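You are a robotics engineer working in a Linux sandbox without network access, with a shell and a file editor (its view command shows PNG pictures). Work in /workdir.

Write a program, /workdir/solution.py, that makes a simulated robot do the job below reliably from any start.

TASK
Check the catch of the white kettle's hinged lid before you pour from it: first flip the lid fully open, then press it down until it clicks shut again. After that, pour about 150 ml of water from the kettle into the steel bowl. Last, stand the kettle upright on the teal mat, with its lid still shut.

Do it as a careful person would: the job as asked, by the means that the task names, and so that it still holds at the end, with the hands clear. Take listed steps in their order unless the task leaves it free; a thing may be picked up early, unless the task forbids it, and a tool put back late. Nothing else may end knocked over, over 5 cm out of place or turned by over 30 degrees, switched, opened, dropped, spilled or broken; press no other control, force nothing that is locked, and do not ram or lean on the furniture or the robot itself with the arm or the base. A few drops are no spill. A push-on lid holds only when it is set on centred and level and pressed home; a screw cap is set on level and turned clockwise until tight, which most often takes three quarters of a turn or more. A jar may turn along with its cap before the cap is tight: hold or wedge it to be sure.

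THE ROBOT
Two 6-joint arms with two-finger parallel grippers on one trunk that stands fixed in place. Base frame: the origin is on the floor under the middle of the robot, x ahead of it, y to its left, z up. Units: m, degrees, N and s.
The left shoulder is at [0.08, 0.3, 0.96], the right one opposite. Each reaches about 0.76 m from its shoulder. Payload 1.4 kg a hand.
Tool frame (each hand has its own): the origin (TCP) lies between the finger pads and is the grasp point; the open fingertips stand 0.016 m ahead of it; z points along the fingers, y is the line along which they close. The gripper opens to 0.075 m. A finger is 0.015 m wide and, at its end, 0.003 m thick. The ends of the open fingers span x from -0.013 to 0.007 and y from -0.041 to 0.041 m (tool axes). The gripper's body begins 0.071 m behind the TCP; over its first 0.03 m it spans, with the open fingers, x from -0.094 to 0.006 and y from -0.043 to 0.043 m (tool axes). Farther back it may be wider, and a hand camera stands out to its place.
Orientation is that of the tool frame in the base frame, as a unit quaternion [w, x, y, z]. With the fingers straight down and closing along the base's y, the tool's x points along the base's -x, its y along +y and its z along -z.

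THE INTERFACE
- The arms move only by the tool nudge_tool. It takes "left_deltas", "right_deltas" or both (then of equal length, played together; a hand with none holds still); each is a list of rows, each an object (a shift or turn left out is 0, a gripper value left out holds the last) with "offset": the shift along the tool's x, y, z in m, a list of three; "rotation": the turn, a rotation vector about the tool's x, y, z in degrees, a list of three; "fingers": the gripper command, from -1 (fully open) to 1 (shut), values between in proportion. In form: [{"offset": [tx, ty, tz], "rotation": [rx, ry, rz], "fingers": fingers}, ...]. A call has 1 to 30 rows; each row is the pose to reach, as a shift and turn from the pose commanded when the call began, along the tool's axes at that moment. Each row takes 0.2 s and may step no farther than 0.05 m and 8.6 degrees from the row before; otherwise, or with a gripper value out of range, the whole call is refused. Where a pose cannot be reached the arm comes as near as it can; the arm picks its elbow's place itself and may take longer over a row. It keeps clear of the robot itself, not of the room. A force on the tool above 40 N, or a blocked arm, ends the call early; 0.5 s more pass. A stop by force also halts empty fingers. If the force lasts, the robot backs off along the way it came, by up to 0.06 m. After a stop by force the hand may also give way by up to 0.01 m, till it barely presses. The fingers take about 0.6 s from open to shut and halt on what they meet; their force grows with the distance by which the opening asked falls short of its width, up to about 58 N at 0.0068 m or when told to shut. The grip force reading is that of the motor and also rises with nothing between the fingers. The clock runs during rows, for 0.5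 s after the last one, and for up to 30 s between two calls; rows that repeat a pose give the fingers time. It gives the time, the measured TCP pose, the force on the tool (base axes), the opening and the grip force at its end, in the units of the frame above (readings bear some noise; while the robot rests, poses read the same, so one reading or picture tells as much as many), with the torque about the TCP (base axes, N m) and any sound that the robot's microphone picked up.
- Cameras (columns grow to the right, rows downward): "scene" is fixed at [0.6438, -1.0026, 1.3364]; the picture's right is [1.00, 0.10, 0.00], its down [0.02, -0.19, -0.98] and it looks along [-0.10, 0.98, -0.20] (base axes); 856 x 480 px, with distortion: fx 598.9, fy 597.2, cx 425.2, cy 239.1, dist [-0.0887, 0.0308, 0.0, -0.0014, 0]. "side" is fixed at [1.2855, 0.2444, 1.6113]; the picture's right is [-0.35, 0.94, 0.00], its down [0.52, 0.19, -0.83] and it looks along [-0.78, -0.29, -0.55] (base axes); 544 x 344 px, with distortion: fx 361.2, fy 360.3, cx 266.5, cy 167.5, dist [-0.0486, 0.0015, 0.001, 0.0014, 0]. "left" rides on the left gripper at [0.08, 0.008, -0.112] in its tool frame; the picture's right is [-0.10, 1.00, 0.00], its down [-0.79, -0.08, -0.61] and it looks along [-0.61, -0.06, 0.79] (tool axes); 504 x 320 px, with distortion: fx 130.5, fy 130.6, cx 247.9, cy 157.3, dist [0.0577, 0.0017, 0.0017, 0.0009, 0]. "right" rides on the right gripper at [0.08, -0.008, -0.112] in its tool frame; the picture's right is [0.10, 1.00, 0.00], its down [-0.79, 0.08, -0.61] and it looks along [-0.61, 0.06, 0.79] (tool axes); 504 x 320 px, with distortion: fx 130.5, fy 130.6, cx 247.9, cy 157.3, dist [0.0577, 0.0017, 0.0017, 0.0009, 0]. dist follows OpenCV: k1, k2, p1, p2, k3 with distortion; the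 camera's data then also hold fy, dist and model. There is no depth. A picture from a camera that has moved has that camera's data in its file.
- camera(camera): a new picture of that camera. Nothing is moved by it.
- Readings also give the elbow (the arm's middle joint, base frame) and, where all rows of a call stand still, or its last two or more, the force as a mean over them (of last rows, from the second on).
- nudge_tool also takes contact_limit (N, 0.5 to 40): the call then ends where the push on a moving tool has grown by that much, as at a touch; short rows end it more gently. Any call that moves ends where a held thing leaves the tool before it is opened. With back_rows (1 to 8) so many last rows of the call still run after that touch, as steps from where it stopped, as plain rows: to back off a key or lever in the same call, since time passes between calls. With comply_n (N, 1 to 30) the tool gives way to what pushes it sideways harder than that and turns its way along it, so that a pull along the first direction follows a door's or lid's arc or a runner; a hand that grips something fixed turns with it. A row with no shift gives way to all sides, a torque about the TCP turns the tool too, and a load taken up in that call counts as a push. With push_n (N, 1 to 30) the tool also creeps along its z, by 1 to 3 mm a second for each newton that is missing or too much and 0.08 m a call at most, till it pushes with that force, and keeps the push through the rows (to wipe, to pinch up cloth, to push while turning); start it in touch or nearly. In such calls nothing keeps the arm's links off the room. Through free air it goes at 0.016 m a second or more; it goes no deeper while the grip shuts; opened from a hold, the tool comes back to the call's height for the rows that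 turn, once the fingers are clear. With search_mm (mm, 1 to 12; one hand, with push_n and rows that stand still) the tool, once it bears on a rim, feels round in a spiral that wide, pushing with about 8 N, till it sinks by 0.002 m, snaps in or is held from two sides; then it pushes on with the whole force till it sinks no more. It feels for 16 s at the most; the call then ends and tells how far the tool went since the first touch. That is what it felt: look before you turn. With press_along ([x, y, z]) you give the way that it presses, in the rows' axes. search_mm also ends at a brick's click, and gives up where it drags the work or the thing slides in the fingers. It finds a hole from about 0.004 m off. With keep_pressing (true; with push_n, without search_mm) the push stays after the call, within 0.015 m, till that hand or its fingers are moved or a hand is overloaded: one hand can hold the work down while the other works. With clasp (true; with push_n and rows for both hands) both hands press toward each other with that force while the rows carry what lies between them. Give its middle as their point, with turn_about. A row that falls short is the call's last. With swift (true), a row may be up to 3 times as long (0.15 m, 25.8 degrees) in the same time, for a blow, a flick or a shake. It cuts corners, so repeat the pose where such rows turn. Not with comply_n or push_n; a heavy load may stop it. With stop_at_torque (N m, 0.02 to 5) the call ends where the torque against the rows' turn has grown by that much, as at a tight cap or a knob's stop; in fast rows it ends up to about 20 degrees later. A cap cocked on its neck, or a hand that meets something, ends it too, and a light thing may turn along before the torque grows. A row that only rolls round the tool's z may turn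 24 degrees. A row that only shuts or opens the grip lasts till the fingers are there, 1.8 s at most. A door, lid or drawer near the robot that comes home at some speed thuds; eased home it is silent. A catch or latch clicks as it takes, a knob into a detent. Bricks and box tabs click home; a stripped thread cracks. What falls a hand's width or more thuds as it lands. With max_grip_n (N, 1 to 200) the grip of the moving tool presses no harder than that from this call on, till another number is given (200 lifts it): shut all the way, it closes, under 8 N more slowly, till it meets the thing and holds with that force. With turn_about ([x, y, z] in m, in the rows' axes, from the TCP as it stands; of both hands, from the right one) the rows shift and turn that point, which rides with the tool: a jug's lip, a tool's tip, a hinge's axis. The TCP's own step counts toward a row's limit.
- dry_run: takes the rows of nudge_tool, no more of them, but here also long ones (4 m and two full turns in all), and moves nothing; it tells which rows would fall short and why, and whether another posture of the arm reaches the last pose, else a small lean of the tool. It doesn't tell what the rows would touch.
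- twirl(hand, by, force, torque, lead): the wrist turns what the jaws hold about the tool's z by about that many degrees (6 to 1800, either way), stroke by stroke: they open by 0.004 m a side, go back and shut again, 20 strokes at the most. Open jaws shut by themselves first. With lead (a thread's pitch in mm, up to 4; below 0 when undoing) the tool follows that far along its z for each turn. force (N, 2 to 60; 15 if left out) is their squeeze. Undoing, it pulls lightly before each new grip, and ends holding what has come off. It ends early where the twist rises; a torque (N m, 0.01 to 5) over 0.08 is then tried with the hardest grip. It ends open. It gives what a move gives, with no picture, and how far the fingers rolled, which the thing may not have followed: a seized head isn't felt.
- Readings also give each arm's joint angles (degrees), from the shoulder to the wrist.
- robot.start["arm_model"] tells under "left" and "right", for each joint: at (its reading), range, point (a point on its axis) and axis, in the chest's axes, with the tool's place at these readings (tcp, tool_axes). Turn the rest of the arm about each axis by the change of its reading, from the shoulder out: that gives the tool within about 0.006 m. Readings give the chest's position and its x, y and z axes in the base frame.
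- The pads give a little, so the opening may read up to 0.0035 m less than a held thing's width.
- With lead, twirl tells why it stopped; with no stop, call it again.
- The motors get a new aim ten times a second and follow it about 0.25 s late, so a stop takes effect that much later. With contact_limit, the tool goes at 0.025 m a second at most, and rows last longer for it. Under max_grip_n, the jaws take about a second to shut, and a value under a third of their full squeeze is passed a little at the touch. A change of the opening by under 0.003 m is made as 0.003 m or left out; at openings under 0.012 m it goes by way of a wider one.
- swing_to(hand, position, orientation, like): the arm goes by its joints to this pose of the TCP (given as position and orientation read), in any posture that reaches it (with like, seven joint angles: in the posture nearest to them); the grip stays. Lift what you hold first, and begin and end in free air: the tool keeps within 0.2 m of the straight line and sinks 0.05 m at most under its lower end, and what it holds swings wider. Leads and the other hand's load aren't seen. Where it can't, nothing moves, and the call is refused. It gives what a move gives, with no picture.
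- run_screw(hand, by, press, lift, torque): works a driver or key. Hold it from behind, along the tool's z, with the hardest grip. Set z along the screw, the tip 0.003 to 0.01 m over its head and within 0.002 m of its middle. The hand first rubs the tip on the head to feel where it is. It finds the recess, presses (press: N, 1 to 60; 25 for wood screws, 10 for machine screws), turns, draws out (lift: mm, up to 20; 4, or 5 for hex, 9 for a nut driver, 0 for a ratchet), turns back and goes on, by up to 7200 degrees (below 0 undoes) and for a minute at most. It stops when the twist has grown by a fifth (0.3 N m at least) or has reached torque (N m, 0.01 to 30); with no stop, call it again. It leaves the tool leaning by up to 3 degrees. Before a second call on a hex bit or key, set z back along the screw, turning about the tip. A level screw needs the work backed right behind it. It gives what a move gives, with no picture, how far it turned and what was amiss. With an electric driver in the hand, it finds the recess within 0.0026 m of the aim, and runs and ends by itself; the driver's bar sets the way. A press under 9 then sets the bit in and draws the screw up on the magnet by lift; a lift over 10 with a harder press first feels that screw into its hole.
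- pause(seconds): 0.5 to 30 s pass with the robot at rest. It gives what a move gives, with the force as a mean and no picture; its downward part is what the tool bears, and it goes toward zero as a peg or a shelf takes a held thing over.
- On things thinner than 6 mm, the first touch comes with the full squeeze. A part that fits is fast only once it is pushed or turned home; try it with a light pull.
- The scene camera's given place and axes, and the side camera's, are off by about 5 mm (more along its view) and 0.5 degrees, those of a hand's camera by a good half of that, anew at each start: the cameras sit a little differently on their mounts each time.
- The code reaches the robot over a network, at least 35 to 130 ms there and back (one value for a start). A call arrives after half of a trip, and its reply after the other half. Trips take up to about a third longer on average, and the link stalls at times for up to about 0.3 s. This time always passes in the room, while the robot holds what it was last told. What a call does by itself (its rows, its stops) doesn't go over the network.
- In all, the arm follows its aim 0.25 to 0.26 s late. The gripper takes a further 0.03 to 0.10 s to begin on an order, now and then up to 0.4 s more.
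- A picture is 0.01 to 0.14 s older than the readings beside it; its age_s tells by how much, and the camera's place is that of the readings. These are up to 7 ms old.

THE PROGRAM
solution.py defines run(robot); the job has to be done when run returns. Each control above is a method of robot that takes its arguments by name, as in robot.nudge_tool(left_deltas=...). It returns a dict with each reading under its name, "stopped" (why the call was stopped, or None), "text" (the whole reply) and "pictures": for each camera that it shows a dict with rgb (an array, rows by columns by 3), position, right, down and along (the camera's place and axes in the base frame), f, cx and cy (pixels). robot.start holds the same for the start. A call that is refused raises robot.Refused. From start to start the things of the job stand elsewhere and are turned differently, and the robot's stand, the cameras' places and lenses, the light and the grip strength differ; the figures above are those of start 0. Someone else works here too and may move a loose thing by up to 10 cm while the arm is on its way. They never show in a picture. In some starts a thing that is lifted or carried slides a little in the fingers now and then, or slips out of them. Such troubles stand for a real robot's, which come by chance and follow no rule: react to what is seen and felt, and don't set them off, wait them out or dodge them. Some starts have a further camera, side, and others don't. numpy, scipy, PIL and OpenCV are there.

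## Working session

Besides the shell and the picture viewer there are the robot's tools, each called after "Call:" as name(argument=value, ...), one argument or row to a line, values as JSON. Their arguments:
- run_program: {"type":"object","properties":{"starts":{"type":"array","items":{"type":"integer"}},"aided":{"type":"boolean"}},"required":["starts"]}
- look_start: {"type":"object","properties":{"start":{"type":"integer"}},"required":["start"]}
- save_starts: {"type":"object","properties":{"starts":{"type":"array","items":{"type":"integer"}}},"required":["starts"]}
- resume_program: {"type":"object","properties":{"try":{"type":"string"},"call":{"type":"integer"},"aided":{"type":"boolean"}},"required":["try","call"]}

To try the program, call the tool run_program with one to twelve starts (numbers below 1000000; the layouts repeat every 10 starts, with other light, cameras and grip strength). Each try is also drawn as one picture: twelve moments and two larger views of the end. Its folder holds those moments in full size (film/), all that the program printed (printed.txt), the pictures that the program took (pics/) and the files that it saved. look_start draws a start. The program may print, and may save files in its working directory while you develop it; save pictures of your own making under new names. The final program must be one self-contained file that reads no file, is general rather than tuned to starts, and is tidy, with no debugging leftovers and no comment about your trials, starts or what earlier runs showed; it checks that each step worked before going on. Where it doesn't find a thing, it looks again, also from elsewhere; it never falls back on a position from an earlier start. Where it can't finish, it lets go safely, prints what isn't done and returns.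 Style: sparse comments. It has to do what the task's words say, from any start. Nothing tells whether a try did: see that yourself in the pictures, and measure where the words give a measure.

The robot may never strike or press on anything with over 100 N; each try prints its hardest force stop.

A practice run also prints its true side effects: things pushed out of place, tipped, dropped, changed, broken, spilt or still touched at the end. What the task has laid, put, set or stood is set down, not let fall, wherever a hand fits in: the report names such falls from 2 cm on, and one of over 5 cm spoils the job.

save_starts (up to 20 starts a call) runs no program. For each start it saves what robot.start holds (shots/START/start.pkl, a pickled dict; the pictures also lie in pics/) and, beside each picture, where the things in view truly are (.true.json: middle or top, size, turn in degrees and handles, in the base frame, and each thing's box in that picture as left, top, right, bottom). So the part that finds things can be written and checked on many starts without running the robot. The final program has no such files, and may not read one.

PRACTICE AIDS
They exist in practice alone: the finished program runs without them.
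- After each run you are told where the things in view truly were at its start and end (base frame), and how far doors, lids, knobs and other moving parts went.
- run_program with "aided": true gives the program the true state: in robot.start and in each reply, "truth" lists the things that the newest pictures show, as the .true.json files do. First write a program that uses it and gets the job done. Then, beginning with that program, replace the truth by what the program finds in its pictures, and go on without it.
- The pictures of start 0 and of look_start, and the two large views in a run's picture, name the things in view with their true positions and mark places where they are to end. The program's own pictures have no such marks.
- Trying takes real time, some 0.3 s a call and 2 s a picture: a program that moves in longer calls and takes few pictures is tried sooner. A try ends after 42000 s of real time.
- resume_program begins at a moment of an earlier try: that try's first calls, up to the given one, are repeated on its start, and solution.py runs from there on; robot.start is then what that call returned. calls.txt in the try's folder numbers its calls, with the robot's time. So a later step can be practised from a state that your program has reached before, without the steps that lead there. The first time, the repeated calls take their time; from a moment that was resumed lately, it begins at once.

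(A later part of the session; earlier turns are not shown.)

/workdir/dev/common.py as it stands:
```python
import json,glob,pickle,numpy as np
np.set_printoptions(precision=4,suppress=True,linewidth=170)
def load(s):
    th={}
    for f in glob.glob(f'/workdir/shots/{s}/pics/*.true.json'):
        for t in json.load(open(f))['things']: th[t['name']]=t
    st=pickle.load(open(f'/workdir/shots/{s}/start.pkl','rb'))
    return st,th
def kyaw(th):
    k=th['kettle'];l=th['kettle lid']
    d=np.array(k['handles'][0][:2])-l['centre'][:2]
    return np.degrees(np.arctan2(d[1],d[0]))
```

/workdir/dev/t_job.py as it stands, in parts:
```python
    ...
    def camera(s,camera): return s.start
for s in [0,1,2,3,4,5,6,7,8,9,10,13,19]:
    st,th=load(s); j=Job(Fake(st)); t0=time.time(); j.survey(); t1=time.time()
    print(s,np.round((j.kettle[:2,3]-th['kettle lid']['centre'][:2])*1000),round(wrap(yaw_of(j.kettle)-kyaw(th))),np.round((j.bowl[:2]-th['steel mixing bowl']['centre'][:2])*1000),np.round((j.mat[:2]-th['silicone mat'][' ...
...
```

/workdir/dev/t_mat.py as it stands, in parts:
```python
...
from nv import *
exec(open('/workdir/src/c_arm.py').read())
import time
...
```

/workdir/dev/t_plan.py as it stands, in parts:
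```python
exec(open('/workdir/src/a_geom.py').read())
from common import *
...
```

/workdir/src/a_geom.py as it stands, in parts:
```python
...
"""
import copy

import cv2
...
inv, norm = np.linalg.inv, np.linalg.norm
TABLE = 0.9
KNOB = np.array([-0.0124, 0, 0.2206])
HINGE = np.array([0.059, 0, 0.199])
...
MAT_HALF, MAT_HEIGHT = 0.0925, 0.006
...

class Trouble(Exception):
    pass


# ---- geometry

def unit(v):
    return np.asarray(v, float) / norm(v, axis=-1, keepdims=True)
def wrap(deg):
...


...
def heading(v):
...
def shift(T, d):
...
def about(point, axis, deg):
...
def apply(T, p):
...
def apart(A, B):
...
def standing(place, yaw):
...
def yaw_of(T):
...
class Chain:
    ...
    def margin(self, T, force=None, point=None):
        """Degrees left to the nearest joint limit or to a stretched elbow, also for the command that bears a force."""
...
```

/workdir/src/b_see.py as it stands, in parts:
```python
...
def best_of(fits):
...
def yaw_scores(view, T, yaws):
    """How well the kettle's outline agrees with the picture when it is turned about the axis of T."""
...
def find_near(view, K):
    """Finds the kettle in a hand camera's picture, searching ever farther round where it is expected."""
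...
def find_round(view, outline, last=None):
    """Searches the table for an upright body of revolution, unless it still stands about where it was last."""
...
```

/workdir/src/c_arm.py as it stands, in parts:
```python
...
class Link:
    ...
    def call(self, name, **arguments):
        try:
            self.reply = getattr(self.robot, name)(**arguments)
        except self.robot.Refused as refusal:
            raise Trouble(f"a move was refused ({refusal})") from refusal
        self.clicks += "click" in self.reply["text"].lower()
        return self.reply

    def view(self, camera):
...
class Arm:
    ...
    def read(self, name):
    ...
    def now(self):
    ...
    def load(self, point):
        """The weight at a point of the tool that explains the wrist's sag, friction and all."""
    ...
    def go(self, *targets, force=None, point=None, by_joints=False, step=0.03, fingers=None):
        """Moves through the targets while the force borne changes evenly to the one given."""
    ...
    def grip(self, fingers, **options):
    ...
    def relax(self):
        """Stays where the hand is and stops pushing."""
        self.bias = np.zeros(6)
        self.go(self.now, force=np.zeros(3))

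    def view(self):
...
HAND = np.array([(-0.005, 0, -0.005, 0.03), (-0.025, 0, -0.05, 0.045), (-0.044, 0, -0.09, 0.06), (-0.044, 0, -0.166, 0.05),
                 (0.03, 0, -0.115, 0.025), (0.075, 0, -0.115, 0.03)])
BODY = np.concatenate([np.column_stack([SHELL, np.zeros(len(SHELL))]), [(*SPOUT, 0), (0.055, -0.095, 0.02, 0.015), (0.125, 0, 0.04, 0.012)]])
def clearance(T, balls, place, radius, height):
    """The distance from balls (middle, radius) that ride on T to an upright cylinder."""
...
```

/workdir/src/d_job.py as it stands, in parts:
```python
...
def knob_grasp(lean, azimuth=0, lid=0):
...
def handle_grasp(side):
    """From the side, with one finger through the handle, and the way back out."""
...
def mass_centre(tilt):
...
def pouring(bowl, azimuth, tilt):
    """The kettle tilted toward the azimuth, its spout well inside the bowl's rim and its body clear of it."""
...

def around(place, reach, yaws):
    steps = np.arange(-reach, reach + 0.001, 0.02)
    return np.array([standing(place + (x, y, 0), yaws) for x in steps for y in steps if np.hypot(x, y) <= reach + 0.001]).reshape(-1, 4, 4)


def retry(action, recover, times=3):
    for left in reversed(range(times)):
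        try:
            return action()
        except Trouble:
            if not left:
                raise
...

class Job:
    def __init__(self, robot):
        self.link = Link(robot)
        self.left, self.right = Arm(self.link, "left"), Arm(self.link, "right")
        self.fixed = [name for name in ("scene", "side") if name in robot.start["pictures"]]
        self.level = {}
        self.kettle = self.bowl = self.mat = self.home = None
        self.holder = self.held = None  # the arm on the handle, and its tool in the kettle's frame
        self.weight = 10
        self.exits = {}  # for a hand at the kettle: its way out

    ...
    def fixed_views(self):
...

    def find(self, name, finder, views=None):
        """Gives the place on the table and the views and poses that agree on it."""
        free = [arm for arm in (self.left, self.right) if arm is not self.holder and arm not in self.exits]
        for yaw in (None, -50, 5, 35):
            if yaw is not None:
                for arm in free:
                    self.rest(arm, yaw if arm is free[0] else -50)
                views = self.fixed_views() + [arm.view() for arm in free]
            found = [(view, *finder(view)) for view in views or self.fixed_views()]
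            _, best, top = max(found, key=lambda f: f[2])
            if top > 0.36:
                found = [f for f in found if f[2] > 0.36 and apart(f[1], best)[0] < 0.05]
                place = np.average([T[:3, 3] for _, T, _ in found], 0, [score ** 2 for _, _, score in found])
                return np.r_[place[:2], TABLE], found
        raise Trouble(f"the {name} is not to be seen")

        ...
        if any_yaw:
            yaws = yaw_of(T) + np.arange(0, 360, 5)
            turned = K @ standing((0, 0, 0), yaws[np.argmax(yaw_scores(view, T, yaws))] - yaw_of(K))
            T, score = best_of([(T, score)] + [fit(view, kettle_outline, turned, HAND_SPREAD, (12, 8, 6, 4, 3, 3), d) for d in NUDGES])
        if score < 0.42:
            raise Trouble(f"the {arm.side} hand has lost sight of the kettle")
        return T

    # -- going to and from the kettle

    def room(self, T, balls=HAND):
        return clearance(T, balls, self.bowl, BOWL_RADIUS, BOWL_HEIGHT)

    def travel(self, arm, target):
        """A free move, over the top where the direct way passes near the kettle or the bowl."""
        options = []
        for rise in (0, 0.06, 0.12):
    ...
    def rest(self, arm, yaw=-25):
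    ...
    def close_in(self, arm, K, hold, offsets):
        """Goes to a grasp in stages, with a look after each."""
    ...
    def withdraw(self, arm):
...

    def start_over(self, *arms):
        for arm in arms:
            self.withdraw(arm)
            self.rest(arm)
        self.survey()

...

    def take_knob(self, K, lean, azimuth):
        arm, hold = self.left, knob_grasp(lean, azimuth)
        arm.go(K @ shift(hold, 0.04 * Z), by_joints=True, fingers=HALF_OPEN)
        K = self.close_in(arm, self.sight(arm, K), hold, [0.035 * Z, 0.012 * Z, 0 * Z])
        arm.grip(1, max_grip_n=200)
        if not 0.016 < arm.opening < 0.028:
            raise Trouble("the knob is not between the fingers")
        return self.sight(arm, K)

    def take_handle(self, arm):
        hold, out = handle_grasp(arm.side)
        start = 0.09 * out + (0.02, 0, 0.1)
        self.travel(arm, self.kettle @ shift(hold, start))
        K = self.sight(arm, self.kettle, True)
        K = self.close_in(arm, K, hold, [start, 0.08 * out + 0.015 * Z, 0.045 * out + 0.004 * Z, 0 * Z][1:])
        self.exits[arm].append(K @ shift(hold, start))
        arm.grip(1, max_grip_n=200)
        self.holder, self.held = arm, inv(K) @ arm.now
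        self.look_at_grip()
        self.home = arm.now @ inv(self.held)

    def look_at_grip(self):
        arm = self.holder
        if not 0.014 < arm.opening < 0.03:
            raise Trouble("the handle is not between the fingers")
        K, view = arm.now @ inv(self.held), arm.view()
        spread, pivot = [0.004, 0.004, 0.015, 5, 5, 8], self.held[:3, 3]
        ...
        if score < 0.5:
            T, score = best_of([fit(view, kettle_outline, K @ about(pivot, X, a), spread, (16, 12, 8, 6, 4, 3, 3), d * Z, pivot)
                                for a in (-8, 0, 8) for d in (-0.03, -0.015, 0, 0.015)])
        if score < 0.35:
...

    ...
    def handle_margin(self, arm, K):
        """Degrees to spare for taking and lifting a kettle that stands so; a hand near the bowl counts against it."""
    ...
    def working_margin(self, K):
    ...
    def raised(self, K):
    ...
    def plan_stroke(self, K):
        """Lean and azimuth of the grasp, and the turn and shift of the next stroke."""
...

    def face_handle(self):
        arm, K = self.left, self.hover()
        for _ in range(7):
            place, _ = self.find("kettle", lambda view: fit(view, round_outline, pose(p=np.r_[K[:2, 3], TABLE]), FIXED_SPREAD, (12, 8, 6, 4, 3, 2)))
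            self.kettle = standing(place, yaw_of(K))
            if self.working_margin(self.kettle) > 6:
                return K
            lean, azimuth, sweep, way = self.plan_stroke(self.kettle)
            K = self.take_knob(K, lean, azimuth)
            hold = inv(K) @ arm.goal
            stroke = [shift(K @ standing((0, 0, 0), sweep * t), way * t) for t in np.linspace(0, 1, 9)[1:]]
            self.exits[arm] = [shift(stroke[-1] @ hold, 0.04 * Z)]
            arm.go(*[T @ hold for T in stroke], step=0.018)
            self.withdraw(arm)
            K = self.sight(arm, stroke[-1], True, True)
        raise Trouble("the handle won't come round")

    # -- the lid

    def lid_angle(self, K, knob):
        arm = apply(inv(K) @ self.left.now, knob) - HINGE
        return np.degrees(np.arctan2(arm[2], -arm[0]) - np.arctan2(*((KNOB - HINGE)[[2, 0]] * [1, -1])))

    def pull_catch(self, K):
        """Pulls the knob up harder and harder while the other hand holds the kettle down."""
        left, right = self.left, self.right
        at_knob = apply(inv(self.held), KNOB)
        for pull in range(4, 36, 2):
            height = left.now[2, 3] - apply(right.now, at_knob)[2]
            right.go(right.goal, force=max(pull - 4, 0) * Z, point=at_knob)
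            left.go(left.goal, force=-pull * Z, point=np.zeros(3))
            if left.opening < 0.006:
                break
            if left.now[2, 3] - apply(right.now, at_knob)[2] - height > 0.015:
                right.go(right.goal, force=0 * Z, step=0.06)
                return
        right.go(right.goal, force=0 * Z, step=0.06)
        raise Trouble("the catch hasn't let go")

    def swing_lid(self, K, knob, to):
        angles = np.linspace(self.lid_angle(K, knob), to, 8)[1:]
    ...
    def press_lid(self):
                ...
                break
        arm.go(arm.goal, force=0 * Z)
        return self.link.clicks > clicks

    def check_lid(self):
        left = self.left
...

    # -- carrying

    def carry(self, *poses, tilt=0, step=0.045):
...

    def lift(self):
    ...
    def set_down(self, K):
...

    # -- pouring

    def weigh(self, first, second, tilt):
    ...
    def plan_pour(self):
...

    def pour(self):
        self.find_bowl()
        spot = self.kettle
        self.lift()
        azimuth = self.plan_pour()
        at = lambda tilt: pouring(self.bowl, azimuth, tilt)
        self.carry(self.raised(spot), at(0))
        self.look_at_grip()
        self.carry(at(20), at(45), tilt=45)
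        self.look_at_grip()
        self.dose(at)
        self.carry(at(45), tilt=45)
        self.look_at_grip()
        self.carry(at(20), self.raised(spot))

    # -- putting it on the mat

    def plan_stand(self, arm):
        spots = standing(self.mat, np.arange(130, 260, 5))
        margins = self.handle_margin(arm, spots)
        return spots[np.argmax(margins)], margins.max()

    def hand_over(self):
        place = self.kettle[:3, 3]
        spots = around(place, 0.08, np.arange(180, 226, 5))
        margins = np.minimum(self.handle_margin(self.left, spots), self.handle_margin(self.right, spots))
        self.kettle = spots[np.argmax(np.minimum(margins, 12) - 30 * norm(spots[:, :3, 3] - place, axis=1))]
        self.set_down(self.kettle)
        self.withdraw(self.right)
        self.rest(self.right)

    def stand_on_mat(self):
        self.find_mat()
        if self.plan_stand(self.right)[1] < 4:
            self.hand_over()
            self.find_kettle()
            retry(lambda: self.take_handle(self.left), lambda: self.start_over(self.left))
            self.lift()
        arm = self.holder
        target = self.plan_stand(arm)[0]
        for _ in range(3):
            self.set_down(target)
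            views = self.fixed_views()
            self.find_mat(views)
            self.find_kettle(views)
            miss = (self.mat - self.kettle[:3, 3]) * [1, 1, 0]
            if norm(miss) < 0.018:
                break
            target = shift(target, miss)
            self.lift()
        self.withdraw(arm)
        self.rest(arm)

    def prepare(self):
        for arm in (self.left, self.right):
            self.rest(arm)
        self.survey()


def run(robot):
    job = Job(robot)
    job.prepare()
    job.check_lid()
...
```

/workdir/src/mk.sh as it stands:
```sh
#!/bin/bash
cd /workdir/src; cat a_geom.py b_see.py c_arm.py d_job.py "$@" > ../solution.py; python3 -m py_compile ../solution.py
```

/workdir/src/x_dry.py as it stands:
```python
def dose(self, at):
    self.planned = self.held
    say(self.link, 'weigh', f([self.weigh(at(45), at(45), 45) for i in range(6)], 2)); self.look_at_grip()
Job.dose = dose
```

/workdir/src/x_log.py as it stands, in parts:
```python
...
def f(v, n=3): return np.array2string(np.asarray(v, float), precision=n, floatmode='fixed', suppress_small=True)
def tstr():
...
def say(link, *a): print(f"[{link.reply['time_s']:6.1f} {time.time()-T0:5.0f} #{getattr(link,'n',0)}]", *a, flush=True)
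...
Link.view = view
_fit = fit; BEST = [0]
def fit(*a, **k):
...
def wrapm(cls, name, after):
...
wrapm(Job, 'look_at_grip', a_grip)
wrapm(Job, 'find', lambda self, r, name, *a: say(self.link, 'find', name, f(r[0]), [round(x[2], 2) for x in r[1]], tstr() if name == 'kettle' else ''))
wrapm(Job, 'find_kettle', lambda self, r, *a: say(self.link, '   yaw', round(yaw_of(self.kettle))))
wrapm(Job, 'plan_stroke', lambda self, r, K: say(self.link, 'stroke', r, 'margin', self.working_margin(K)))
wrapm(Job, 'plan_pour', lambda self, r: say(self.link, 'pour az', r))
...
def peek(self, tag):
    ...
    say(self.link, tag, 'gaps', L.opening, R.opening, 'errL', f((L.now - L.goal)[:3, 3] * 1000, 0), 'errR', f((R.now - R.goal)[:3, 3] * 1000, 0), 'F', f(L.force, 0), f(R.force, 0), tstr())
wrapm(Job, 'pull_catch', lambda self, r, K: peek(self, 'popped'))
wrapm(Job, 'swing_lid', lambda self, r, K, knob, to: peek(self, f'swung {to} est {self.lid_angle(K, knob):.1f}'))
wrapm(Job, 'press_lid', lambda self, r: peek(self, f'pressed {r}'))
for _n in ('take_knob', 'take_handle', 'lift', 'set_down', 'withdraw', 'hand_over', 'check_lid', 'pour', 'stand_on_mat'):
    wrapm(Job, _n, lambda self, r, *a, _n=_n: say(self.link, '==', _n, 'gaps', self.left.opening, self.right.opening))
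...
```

View /tmp/o.png

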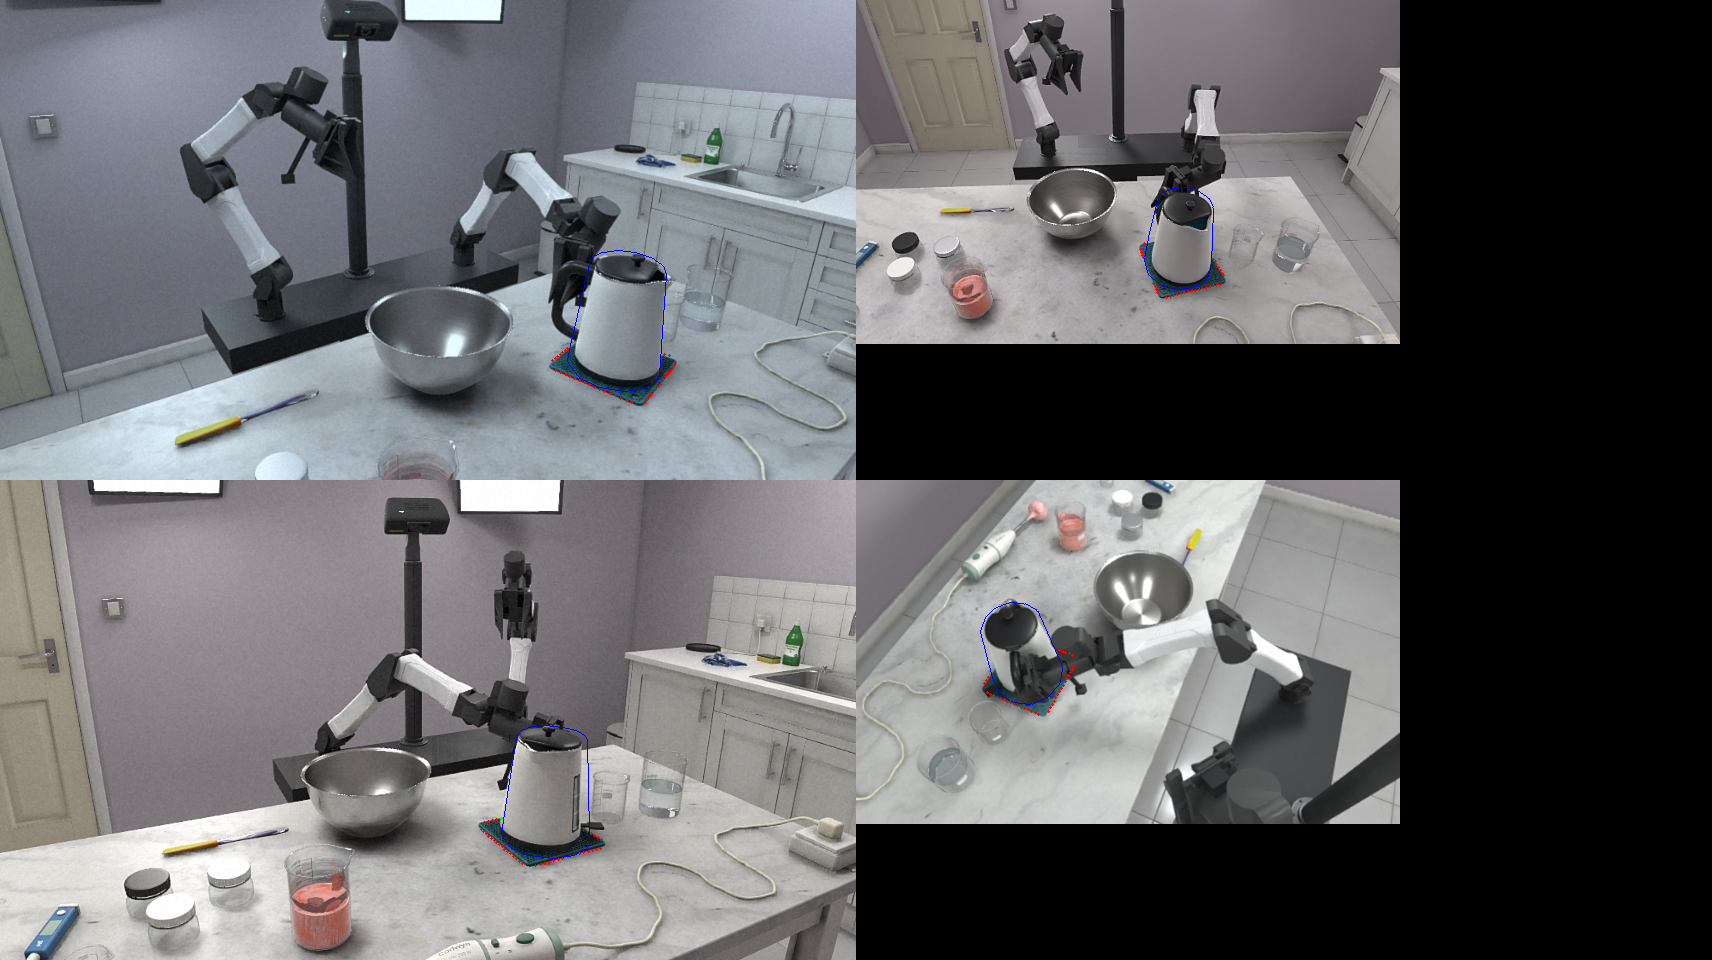

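```bash
cd /workdir; python3 - <<'EOF'
p='src/d_job.py'; s=open(p).read()
def rep(a,b,new):
    global s
    i=s.index(a); j=s.index(b,i) if b else len(s); s=s[:i]+new+s[j:]
rep("def around(","class Job",'''def around(place, reach, yaws):
    """Places to stand the kettle near this one, none closer to the table's front edge than it has to be."""
    steps = np.arange(-reach, reach + 0.001, 0.02)
    return np.concatenate([standing(place + (x, y, 0), yaws) for x in steps for y in steps
                           if np.hypot(x, y) <= reach + 0.001 and (place[0] + x > 0.41 or x > -0.001)])


HALF_OPEN = -0.3


''')
rep("    def find(self","    # -- going to",'''    def find(self, name, finder, views=None, least=0.36):
        """Gives the place on the table and the views and poses that agree on it. Free hands move aside and look too."""
        free = [arm for arm in (self.left, self.right) if arm not in self.exits]
        for yaw in (None, -50, 5, 35):
            if yaw is not None:
                for arm in free:
                    self.rest(arm, yaw if arm is free[0] else -50)
                views = self.fixed_views() + [arm.view() for arm in free]
            found = [(view, *finder(view)) for view in views or self.fixed_views()]
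            _, best, top = max(found, key=lambda f: f[2])
            if top > least:
                found = [f for f in found if f[2] > least and apart(f[1], best)[0] < 0.04]
                place = np.average([T[:3, 3] for _, T, _ in found], 0, [score ** 2 for _, _, score in found])
                return np.r_[place[:2], TABLE], found
        raise Trouble(f"the {name} is not to be seen")

    def find_kettle(self, views=None, yaw=None):
        last = None if self.kettle is None else self.kettle[:3, 3]
        place, found = self.find("kettle", lambda view: find_round(view, round_outline, last), views)
        if yaw is None:
            yaws = np.arange(0, 360, 5)
            yaw = yaws[np.argmax(sum(yaw_scores(view, T, yaws) for view, T, _ in found))]
        self.kettle = standing(place, yaw)

    def find_bowl(self, views=None):
        self.bowl = self.find("bowl", lambda view: find_round(view, bowl_outline, self.bowl), views)[0]

    def find_mat(self, K, views=None):
        self.mat = self.find("mat", lambda view: find_mat(view, K), views, 0.25)[0] + MAT_HEIGHT * Z

    def survey(self):
        views = self.fixed_views()
        self.find_bowl(views)
        self.find_kettle(views)

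    def sight(self, arm, K):
        """The kettle's pose as this hand's camera sees it, that is with the hand's own errors."""
        T, score = find_near(arm.view(), K)
        if score < 0.48:
            raise Trouble(f"the {arm.side} hand has lost sight of the kettle")
        return T

''')
rep("    def start_over(","    def take_knob",'''    def start_over(self):
        if self.lifted:
            self.put_back()
        for arm in (self.left, self.right):
            self.withdraw(arm)
            self.rest(arm)
        self.survey()

    def persist(self, action, times):
        for left in reversed(range(times)):
            try:
                return action()
            except Trouble as trouble:
                if not left:
                    raise
                print(f"Trying again: {trouble}.")
                self.start_over()

    def hover(self):
        """Brings the left camera to where it sees the whole kettle."""
        arm, place = self.left, self.kettle[:3, 3]
        azimuth = heading(arm.chain.base - place)
        spots = np.array([standing(place, azimuth) @ shift(knob_grasp(30), (back, 0, 0.06)) for back in np.arange(0.06, 0.25, 0.02)])
        self.travel(arm, spots[np.argmax(np.minimum(arm.chain.margin(spots), 8))])
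        K = self.sight(arm, self.kettle)
        self.find_kettle(yaw=yaw_of(K))
        return K

''')
s=s.replace('''        K = self.sight(arm, self.kettle, True)
        K = self.close_in(arm, K, hold, [start, 0.08 * out + 0.015 * Z, 0.045 * out + 0.004 * Z, 0 * Z][1:])
''','''        K = self.close_in(arm, self.sight(arm, self.kettle), hold, [0.08 * out + 0.015 * Z, 0.045 * out + 0.004 * Z, 0 * Z])
''')
s=s.replace("T, score = best_of([fit(view, kettle_outline, K @ about(pivot, X, a), spread, (16, 12, 8, 6, 4, 3, 3), d * Z, pivot)","T, score = best_of([fit(view, kettle_outline, K @ shift(about(pivot, X, a), d * Z), spread, (16, 12, 8, 6, 4, 3, 3), pivot)")
rep("    def face_handle","    # -- carrying",'''    def face_handle(self):
        arm = self.left
        for _ in range(8):
            K = self.hover()
            if self.working_margin(self.kettle) > 6:
                return K
            lean, azimuth, sweep, way = self.plan_stroke(self.kettle)
            K = self.take_knob(K, lean, azimuth)
            hold = inv(K) @ arm.goal
            stroke = [shift(K @ standing((0, 0, 0), sweep * t), way * t) @ hold for t in np.linspace(0, 1, 9)[1:]]
            self.exits[arm] = [shift(stroke[-1], 0.04 * Z)]
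            arm.go(*stroke, step=0.018)
            self.withdraw(arm)
            self.kettle = standing(self.kettle[:3, 3] + way, yaw_of(self.kettle) + 0.9 * sweep)
        raise Trouble("the handle won't come round")

    # -- the lid

    def pull_catch(self):
        """Pulls the knob up harder and harder while the other hand holds the kettle down."""
        left, right = self.left, self.right
        at_knob, free = apply(inv(self.held), KNOB), False
        for pull in range(4, 38, 2):
            height = left.now[2, 3] - apply(right.now, at_knob)[2]
            right.go(right.goal, force=(pull - 4) * Z, point=at_knob)
            left.go(left.goal, force=-pull * Z, point=np.zeros(3))
            free = left.now[2, 3] - apply(right.now, at_knob)[2] - height > 0.012
            if free or left.opening < 0.006:
                break
        left.relax()
        right.go(right.goal, force=0 * Z, step=0.045)
        if not free or left.opening < 0.006:
            raise Trouble("the catch hasn't let go")

    def swing_lid(self, mount, knob, to):
        """Leads the knob round the hinge. The kettle rides on the right hand, the knob on the left. Gives the angle reached."""
        def angle():
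            spoke = apply(inv(self.right.now @ mount) @ self.left.now, knob) - HINGE
            return np.degrees(np.arctan2(spoke[2], -spoke[0]) - np.arctan2(*((KNOB - HINGE)[[2, 0]] * [1, -1])))

        K, offset = self.right.now @ mount, KNOB - apply(knob_grasp(45), knob)
        way = [K @ shift(knob_grasp(np.interp(a, [0, 82], [45, 25]), 0, a), offset) for a in np.linspace(angle(), to, 8)[1:]]
        self.exits[self.left] = [shift(way[-1], 0.04 * Z)]
        self.left.go(*way, step=0.012)
        return angle()

    def press_lid(self, clicks):
        arm = self.left
        arm.grip(1, max_grip_n=200)
        for push in range(4, 41, 4):
            if self.link.clicks > clicks:
                break
            try:
                arm.go(arm.goal, force=push * Z, point=np.zeros(3))
            except Refusal:  # the aim of so hard a push lies within the other hand
                self.withdraw(self.right)
                self.rest(self.right)
        arm.go(arm.goal, force=0 * Z)
        return self.link.clicks > clicks

    def check_lid(self):
        left, right = self.left, self.right
        K = self.face_handle()
        left.go(K @ shift(knob_grasp(35), (0.03, 0, 0.05)), by_joints=True)
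        self.take_handle(right)
        K = self.take_knob(self.sight(left, K), 45, 0)
        mount, knob = inv(right.now) @ K, apply(inv(left.now) @ K, KNOB)
        self.pull_catch()
        left.grip(1, max_grip_n=12)  # lets the knob turn between the pads
        opened = any(self.swing_lid(mount, knob, to) > 78 for to in (95, 108)) and left.opening > 0.006
        clicks = self.link.clicks
        self.swing_lid(mount, knob, -2)
        shut = self.press_lid(clicks)
        if not (opened and shut):
            raise Trouble("the lid hasn't clicked shut" if opened else "the lid hasn't opened fully")
        self.withdraw(left)
        self.rest(left)

''')
s=s.replace('''        self.home = arm.now @ inv(self.held)
        arm.bias = np.zeros(6)
''','''        self.home, self.lifted = arm.now @ inv(self.held), True
        arm.bias = np.zeros(6)
''')
s=s.replace('''        self.look_at_grip()
        self.home = arm.now @ inv(self.held)

    def look_at''','''        self.look_at_grip()

    def look_at''')
s=s.replace('''        arm.go(arm.goal, force=0 * Z)
        self.look_at_grip()
        self.home = arm.now @ inv(self.held)
''','''        arm.go(arm.goal, force=0 * Z)
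        self.kettle, self.lifted = standing(np.r_[K[:2, 3], TABLE], yaw_of(K)), False
''')
s=s.replace("    # -- pouring\n",'''    def put_back(self):
        if apart(self.holder.goal @ inv(self.held), self.home)[0] > 0.1:
            self.carry(self.raised(self.kettle))
        self.set_down(self.kettle)

    # -- pouring
''')
s=s.replace("        self.weight = 10\n","        self.weight, self.lifted = 10, False\n")
rep("    def pour(self)","    # -- putting",'''    def pour(self):
        if self.holder is None:
            if self.working_margin(self.kettle) < 2:
                self.face_handle()
                self.rest(self.left)
            self.take_handle(self.right)
        self.kettle = standing(self.kettle[:3, 3], yaw_of(self.right.now @ inv(self.held)))
        self.find_bowl()
        self.lift()
        azimuth = self.plan_pour()
        at = lambda tilt: pouring(self.bowl, azimuth, tilt)
        self.carry(self.raised(self.kettle), at(0))
        self.look_at_grip()
        self.find_bowl()
        self.carry(at(20), at(45), tilt=45)
        self.look_at_grip()
        self.dose(at)
        self.carry(at(45), tilt=45)
        self.look_at_grip()
        self.carry(at(20), self.raised(self.kettle))

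''')
rep("    def hand_over",None,'''    def hand_over(self):
        place = self.kettle[:3, 3]
        spots = around(place, 0.08, np.arange(180, 226, 5))
        margins = np.minimum(self.handle_margin(self.left, spots), self.handle_margin(self.right, spots))
        self.set_down(spots[np.argmax(np.minimum(margins, 12) - 30 * norm(spots[:, :3, 3] - place, axis=1))])
        self.withdraw(self.right)
        self.rest(self.right)
        self.find_kettle(yaw=yaw_of(self.kettle))

    def stand_on_mat(self):
        self.find_mat(self.holder.now @ inv(self.held) if self.holder else self.kettle)
        if self.holder is self.right and self.plan_stand(self.right)[1] < 4:
            self.hand_over()
        if self.holder is None:
            self.take_handle(max((self.left, self.right), key=lambda arm: self.handle_margin(arm, self.kettle)))
            self.lift()
            if self.holder is self.right and self.plan_stand(self.right)[1] < 4:
                return self.stand_on_mat()
        arm, error = self.holder, np.zeros(3)
        for _ in range(4):
            target = shift(self.plan_stand(arm)[0], error)
            self.carry(shift(target, 0.06 * Z))
            aimed_at = self.mat
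            self.find_mat(shift(target, 0.06 * Z))
            if norm(self.mat - aimed_at) > 0.02:
                continue
            self.set_down(target)
            views = self.fixed_views()
            self.find_kettle(views, yaw_of(target))
            self.find_mat(self.kettle, views)
            miss = (self.mat - self.kettle[:3, 3]) * [1, 1, 0]
            if norm(miss) < 0.016:
                break
            error = np.clip(error + miss + aimed_at - self.mat, -0.03, 0.03)
            self.lift()
        else:
            raise Trouble("the kettle doesn't stand on the middle of the mat")
        self.withdraw(arm)
        self.rest(arm)


def run(robot):
    job = Job(robot)
    steps = [("check the lid's catch", job.check_lid), ("pour the water", job.pour), ("stand the kettle on the mat", job.stand_on_mat)]
    try:
        job.start_over()
        while steps:
            job.persist(steps[0][1], 4)
            steps.pop(0)
    except Trouble as trouble:
        print(f"Not done: {', '.join(name for name, _ in steps)}. Reason: {trouble}.")
        with contextlib.suppress(Trouble):
            job.start_over()
''')
open(p,'w').write(s)
p='src/a_geom.py'; s=open(p).read()
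s=s.replace("import copy\n","import contextlib\nimport copy\n").replace('''class Trouble(Exception):
    pass
''','''class Trouble(Exception):
    pass


class Refusal(Trouble):
    pass
''')
open(p,'w').write(s)
p='src/c_arm.py'; s=open(p).read()
s=s.replace('raise Trouble(f"a move was refused','raise Refusal(f"a move was refused')
s=s.replace("self.go(self.now, force=np.zeros(3))","self.go(self.now, force=np.zeros(3), step=0.039)")
open(p,'w').write(s)
p='src/x_log.py'; s=open(p).read()
s=s.replace("lambda self, r, K: peek(self, 'popped')","lambda self, r: peek(self, 'popped')").replace("lambda self, r, K, knob, to: peek(self, f'swung {to} est {self.lid_angle(K, knob):.1f}')","lambda self, r, K, knob, to: peek(self, f'swung {to} est {r:.1f}')").replace("lambda self, r: peek(self, f'pressed {r}')","lambda self, r, c: peek(self, f'pressed {r}')")
s=s.replace("lambda self, r, name, *a: say(self.link, 'find', name, f(r[0]), [round(x[2], 2) for x in r[1]], tstr() if name == 'kettle' else '')","lambda self, r, name, *a: say(self.link, 'find', name, f(r[0]), f([x[2] for x in r[1]], 2), tstr() if name == 'kettle' else [t['centre'] for n, t in TRUTH.items() if n.endswith(name)])")
s=s.replace("wrapm(Job, 'find_kettle', lambda self, r, *a: say","wrapm(Job, 'find_kettle', lambda self, r, *a, **k: say")
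s=s.replace("say(self.link, 'stroke', r, 'margin', self.working_margin(K))","say(self.link, 'stroke', r[0], round(wrap(r[1])), round(r[2]), f(r[3]), 'margin', round(self.working_margin(K)))")
s=s.replace("_fit = fit; BEST","_near = find_near\ndef find_near(*a):\n    r = _near(*a); BEST[0] = r[1]; return r\n_fit = fit; BEST")
s=s.replace("'check_lid', 'pour',","'check_lid', 'start_over', 'put_back', 'pour',")
open(p,'w').write(s)
EOF
cd src; ./mk.sh x_log.py x_dry.py; cd ..; sed -i 's/j.survey();/j.survey(); j.find_mat(j.kettle);/' dev/t_job.py; cat >> dev/t_job.py <<'EOF'
    mm=j.right.chain.margin(way,-10*Z,c).reshape(-1,20); print('      way',mm.min(1).round())
    B=[np.array(t['centre']) for n,t in th.items() if 'beaker' in n]
    for a in (j.right,j.left):
        sp=standing(j.mat,np.arange(130,260,10)); h,o=handle_grasp(a.side)
        print('      ',a.side[0],j.handle_margin(a,sp).round().astype(int),(100*np.min([np.minimum(clearance(sp@shift(h,d*o),HAND,np.r_[b[:2],0.9],0.045,0.12),clearance(sp,BODY,np.r_[b[:2],0.9],0.045,0.12)) for b in B for d in (0,0.08)],0)).round().astype(int) if B else '')
EOF
sed -i 's/for s in \[0,1,2,3,4,5,6,7,8,9,10,13,19\]/for s in range(10)/' dev/t_job.py; python3 dev/t_job.py
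```

```text
0 [-14.  -5.] -2 [-9. -1.] [-10.  -1.] 5.2
    m -171.5 yaw -5 30 -144 -110 [0. 0. 0.]
    m -86.7 yaw -115 30 -39 -105 [0. 0. 0.]
   final [0.4531 0.129 ] 140 16.2 pour -100 [ 6. 12. 21. 26.  5.] way margin -11.0 room 0.152 0.022 | stand [(-170, np.float64(-11.4)), (-150, np.float64(4.6))] over [0.4131 0.089 ] 180 10.2 0.1
      way [ 19.   6. -11. -11.  13.  11.  12. -11. -11.]
       r [-12 -12 -12 -12 -12 -12 -11 -43 -58 -66 -73 -78 -81] [2 4 3 3 3 4 6 7 8 7 8 8 7]
       l [-77 -72 -64 -55 -36 -11 -12   2   5   4  -1 -12 -11] [-3 -3 -3 -3 -2  1  4  6  8  7  8  8  7]
1 [-4.  9.] 0 [1. 4.] [-1.  2.] 5.4
    m -168.1 yaw -45 30 -97 -110 [0. 0. 0.]
    m -17.5 yaw -155 45 -17 -50 [0. 0. 0.]
   final [0.4681 0.1729] 155 19.0 pour -95 [ 7. 12. 21. 26.  4.] way margin -11.0 room 0.152 0.022 | stand [(145, np.float64(1.7)), (-160, np.float64(11.9))] over [0.4281 0.2329] -155 10.6 0.1
      way [ 17.   7. -11. -11.  13.  11.  12. -11.  -6.]
       r [-12  -1  -2  -9 -10 -12 -11 -42 -58 -65 -73 -78 -81] [2 1 1 1 2 4 5 5 5 5 5 5 5]
       l [-78 -73 -64 -56 -38 -11   9  12   9   8   6   3  -8] [-3 -3 -3 -1  1  3  5  5  5  5  5  5  5]
2 [-0.  5.] 3 [1. 2.] [1. 2.] 4.8
   final [0.4838 0.2465] -175 9.8 pour -75 [10. 12. 18. 22.  3.] way margin -9.0 room 0.152 0.022 | stand [(-165, np.float64(-11.5)), (-160, np.float64(13.9))] over [0.4238 0.2665] -150 6.7 0.0
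      way [ 7.  9. -9. -6. 12.  9. 12. -9. -1.]
       r [-12 -12 -12 -12 -12 -12 -12 -17 -46 -59 -67 -74 -78] 
       l [-81 -78 -72 -64 -55 -35   3  14  11   9   7   5   3] 
3 [14. -4.] 3 [ 6. -8.] [ 2. -5.] 4.9
   final [0.462  0.1479] 170 17.6 pour -85 [ 2.  6. 14. 18.  3.] way margin -11.0 room 0.152 0.022 | stand [(-175, np.float64(-11.5)), (-150, np.float64(2.1))] over [0.462  0.1479] -170 13.0 0.0
      way [ 23.   2. -11. -11.   6.  10.   6. -11. -11.]
       r [-12 -12 -12 -12 -12 -12 -12 -44 -58 -66 -73 -78 -81] [4 5 5 4 5 5 7 8 9 9 9 9 9]
       l [-77 -71 -63 -55 -35 -11 -12  -1   2   1  -7 -12 -11] [-2 -3 -3 -3 -3  1  4  7  9  9  9  9  9]
4 [-5.  5.] 0 [-3. -1.] [-2.  0.] 4.9
    m -103.3 yaw -110 20 -53 -105 [-0.0399  0.0266  0.    ]
    m 4.0 yaw 145 35 33 -60 [-0.02  0.02  0.  ]
    m -43.5 yaw 85 40 33 55 [0. 0. 0.]
   final [0.4284 0.0728] 140 16.9 pour -100 [18. 19. 25. 26.  3.] way margin 8.0 room 0.152 0.022 | stand [(130, np.float64(13.0)), (-155, np.float64(2.4))] over [0.4284 0.0728] 180 13.0 0.1
      way [28. 18.  8.  8. 20. 10. 13.  8. 11.]
       r [ 13   8   2  -5 -10 -11 -41 -58 -65 -73 -78 -82 -84] [2 1 1 1 3 4 6 6 5 6 6 5 6]
       l [-73 -64 -57 -40 -11 -12  -2   2   2  -4 -12 -12 -11] [-3 -3 -2 -1  1  3  6  6  5  6  6  5  6]
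5 [-0. -5.] 2 [-1. -2.] [2. 0.] 4.8
    m -20.2 yaw 105 45 31 35 [0. 0. 0.]
   final [0.4388 0.0898] 140 15.0 pour -95 [10. 16. 24. 26.  5.] way margin -5.0 room 0.152 0.022 | stand [(130, np.float64(-2.4)), (-155, np.float64(2.8))] over [0.4188 0.0898] 180 2.4 0.0
      way [25. 10. -5. -3. 16. 11. 14. -5.  1.]
       r [ -2 -10 -10 -10 -10 -11 -30 -53 -62 -70 -76 -80 -83] [4 4 4 4 5 6 7 9 8 8 9 8 8]
       l [-74 -68 -60 -47 -18 -12  -5   2   3  -1 -12 -12 -11] [-3 -3 -3 -3  0  3  6  9  8  8  9  8  8]
6 [-7.  2.] 0 [-5. -4.] [ 0. -6.] 5.3
    m -99.0 yaw -90 25 -49 -110 [-0.0455 -0.0152  0.    ]
   final [0.4908 0.2135] 160 12.8 pour -100 [10. 15. 24. 26.  5.] way margin -6.0 room 0.152 0.022 | stand [(-165, np.float64(-11.4)), (-140, np.float64(8.5))] over [0.4508 0.2335] -155 12.9 0.1
      way [10. 10. -6. -4. 16. 11. 14. -6.  1.]
       r [-12 -12 -12 -12 -12 -12 -12 -23 -48 -60 -68 -74 -78] [1 3 3 2 2 3 4 5 7 6 6 7 6]
       l [-80 -76 -70 -62 -52 -29 -12   1   7   8   7   2 -12] [-3 -3 -3 -3 -2 -1  2  4  7  6  6  7  6]
7 [0. 2.] 3 [ 4. -2.] [ 4. -3.] 4.9
    m -115.5 yaw -100 30 -43 -110 [0. 0. 0.]
   final [0.4244 0.1803] 150 21.0 pour -95 [11. 16. 24. 26.  5.] way margin -4.0 room 0.152 0.022 | stand [(-165, np.float64(-11.4)), (-145, np.float64(17.1))] over [0.4244 0.2603] -150 10.4 0.0
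      way [18. 11. -4. -2. 16. 11. 14. -4.  1.]
       r [-12 -12 -12 -12 -12 -12 -12 -26 -50 -61 -69 -75 -79] [4 3 3 3 4 5 7 8 7 7 8 7 7]
       l [-80 -76 -70 -62 -51 -26   5  14  17  17  16  12   6] [-3 -3 -3 -2  0  3  6  8  7  7  8  7  7]
8 [-0. -4.] 2 [ 3. -9.] [ 2. -7.] 5.0
    m -101.6 yaw -95 40 -53 -85 [0. 0. 0.]
   final [0.4588 0.2433] -180 14.7 pour -80 [ 5.  8. 16. 20.  3.] way margin -11.0 room 0.152 0.022 | stand [(-160, np.float64(-11.4)), (-135, np.float64(15.4))] over [0.4188 0.2633] -150 11.1 0.1
      way [ 12.   5. -11. -11.   8.  10.   8. -11. -11.]
       r [-12 -12 -12 -12 -12 -12 -12 -11 -41 -56 -64 -72 -77] [2 3 5 5 4 4 5 7 8 9 9 9 9]
       l [-82 -79 -74 -66 -58 -43 -11   8  14  15  15  13   8] [ 0 -2 -3 -3 -3 -3  1  4  7  9  9  9  9]
9 [5. 4.] 0 [7. 1.] [2. 2.] 4.9
    m -27.3 yaw -150 40 -36 -40 [-0.0191  0.0191  0.    ]
   final [0.4857 0.1883] 170 14.3 pour -65 [6. 4. 7. 9. 1.] way margin -11.0 room 0.152 0.022 | stand [(-160, np.float64(-11.4)), (-155, np.float64(18.9))] over [0.4857 0.1883] -165 13.0 0.1
      way [ 16.   6. -11. -11.   5.   7.   4. -11. -11.]
       r [-12 -12 -12 -12 -12 -12 -12 -11 -41 -57 -65 -72 -77] [2 1 1 1 2 4 5 5 5 5 5 5 5]
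       l [-82 -79 -74 -66 -59 -43  -1  16  19  15  11   9   7] [-3 -3 -3 -1  1  3  5  5  5  5  5  5  5]
```

```bash
cd /workdir; cat > /tmp/m.py <<'EOF'
import sys; sys.path.insert(0,'/workdir/dev')
for f in ('a_geom.py','b_see.py','c_arm.py','d_job.py'): exec(open('/workdir/src/'+f).read())
from common import *
class Fake:
    class Refused(Exception): pass
    def __init__(s,st): s.start=st
KS={0:(.453,.129,150),1:(.468,.173,155),2:(.484,.246,185),3:(.462,.148,170),4:(.428,.073,140),5:(.439,.09,140),6:(.49,.213,160),7:(.424,.18,150),8:(.459,.243,180),9:(.486,.188,170)}
for s in range(10):
    st,th=load(s); j=Job(Fake(st)); j.bowl=np.r_[th['steel mixing bowl']['centre'][:2],0.9]; K=standing((*KS[s][:2],0.9),KS[s][2]); j.held=handle_grasp('right')[0]
    c=apply(inv(j.held),mass_centre(70)); out=[]
    for az in (-100,-90,-80,-70,-60,-50):
        j.right.goal=j.raised(K)@j.held; way=j.right.way([shift(pouring(j.bowl,az,55),0.04*Z)@j.held,pouring(j.bowl,az,60)@j.held])
        pm=j.right.chain.margin(pouring(j.bowl,az,np.array([60,85,100,106]))@j.held,-10*Z,c)
        out.append(f"{az}: w{j.right.chain.margin(way,-10*Z,c).min():.0f} r{100*j.room(way@inv(j.held),BODY).min():.1f} {pm.round().astype(int)}")
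    print(s,' | '.join(out))
EOF
python3 /tmp/m.py
```

```text
0 -100: w6 r5.0 [17 26 11  5] | -90: w14 r5.0 [22 26 10  3] | -80: w19 r5.0 [27 26  9  2] | -70: w24 r5.0 [30 26  8  0] | -60: w24 r5.0 [33 26  7 -2] | -50: w24 r5.0 [34 26  5 -5]
1 -100: w4 r5.0 [15 25 11  5] | -90: w12 r5.0 [21 26 10  4] | -80: w18 r5.0 [26 26  9  2] | -70: w19 r5.0 [29 26  8  1] | -60: w19 r5.0 [32 26  7 -1] | -50: w19 r5.0 [34 26  5 -4]
2 -100: w-11 r5.0 [-11  12  12   6] | -90: w-11 r5.0 [ 4 17 11  4] | -80: w1 r5.0 [13 21 10  3] | -70: w9 r5.0 [19 24  9  2] | -60: w9 r5.0 [24 26  8  1] | -50: w9 r5.0 [27 26  7 -1]
3 -100: w-11 r5.0 [-11  12  11   5] | -90: w-11 r5.0 [ 7 17 10  3] | -80: w5 r5.0 [15 20  9  2] | -70: w13 r5.0 [20 23  8  1] | -60: w18 r5.0 [24 24  7 -1] | -50: w21 r5.0 [27 25  5 -3]
4 -100: w14 r5.0 [22 26 10  3] | -90: w20 r5.0 [27 26  9  1] | -80: w24 r5.0 [30 26  8  0] | -70: w27 r5.0 [32 26  6 -2] | -60: w28 r5.0 [34 26  4 -6] | -50: w28 r5.0 [ 31  18  -2 -15]
5 -100: w7 r4.4 [18 26 11  5] | -90: w15 r4.9 [23 26 11  4] | -80: w20 r5.0 [27 26 10  3] | -70: w24 r5.0 [31 26  9  1] | -60: w26 r5.0 [34 26  8  0] | -50: w26 r4.9 [36 26  6 -3]
6 -100: w10 r5.0 [19 26 11  5] | -90: w12 r5.0 [24 26 10  3] | -80: w12 r5.0 [28 26  9  2] | -70: w12 r5.0 [32 26  8  0] | -60: w12 r5.0 [34 26  7 -2] | -50: w13 r5.0 [35 26  4 -5]
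7 -100: w8 r5.0 [18 26 11  5] | -90: w15 r5.0 [23 26 10  4] | -80: w19 r5.0 [28 26 10  3] | -70: w19 r5.0 [31 26  9  1] | -60: w19 r5.0 [34 26  7 -1] | -50: w19 r5.0 [36 26  6 -3]
8 -100: w-11 r5.0 [-11  11  11   5] | -90: w-11 r5.0 [ 2 16 11  4] | -80: w-0 r5.0 [12 20 10  3] | -70: w10 r5.0 [18 22  9  2] | -60: w13 r5.0 [23 24  8  0] | -50: w13 r5.0 [26 26  7 -2]
9 -100: w-11 r5.0 [-11 -12  -3   3] | -90: w-11 r5.0 [-11  -8   4   4] | -80: w-11 r5.0 [-11   4   7   3] | -70: w-11 r5.0 [4 9 9 1] | -60: w1 r5.0 [11 12  8  0] | -50: w8 r5.0 [16 13  6 -2]
```

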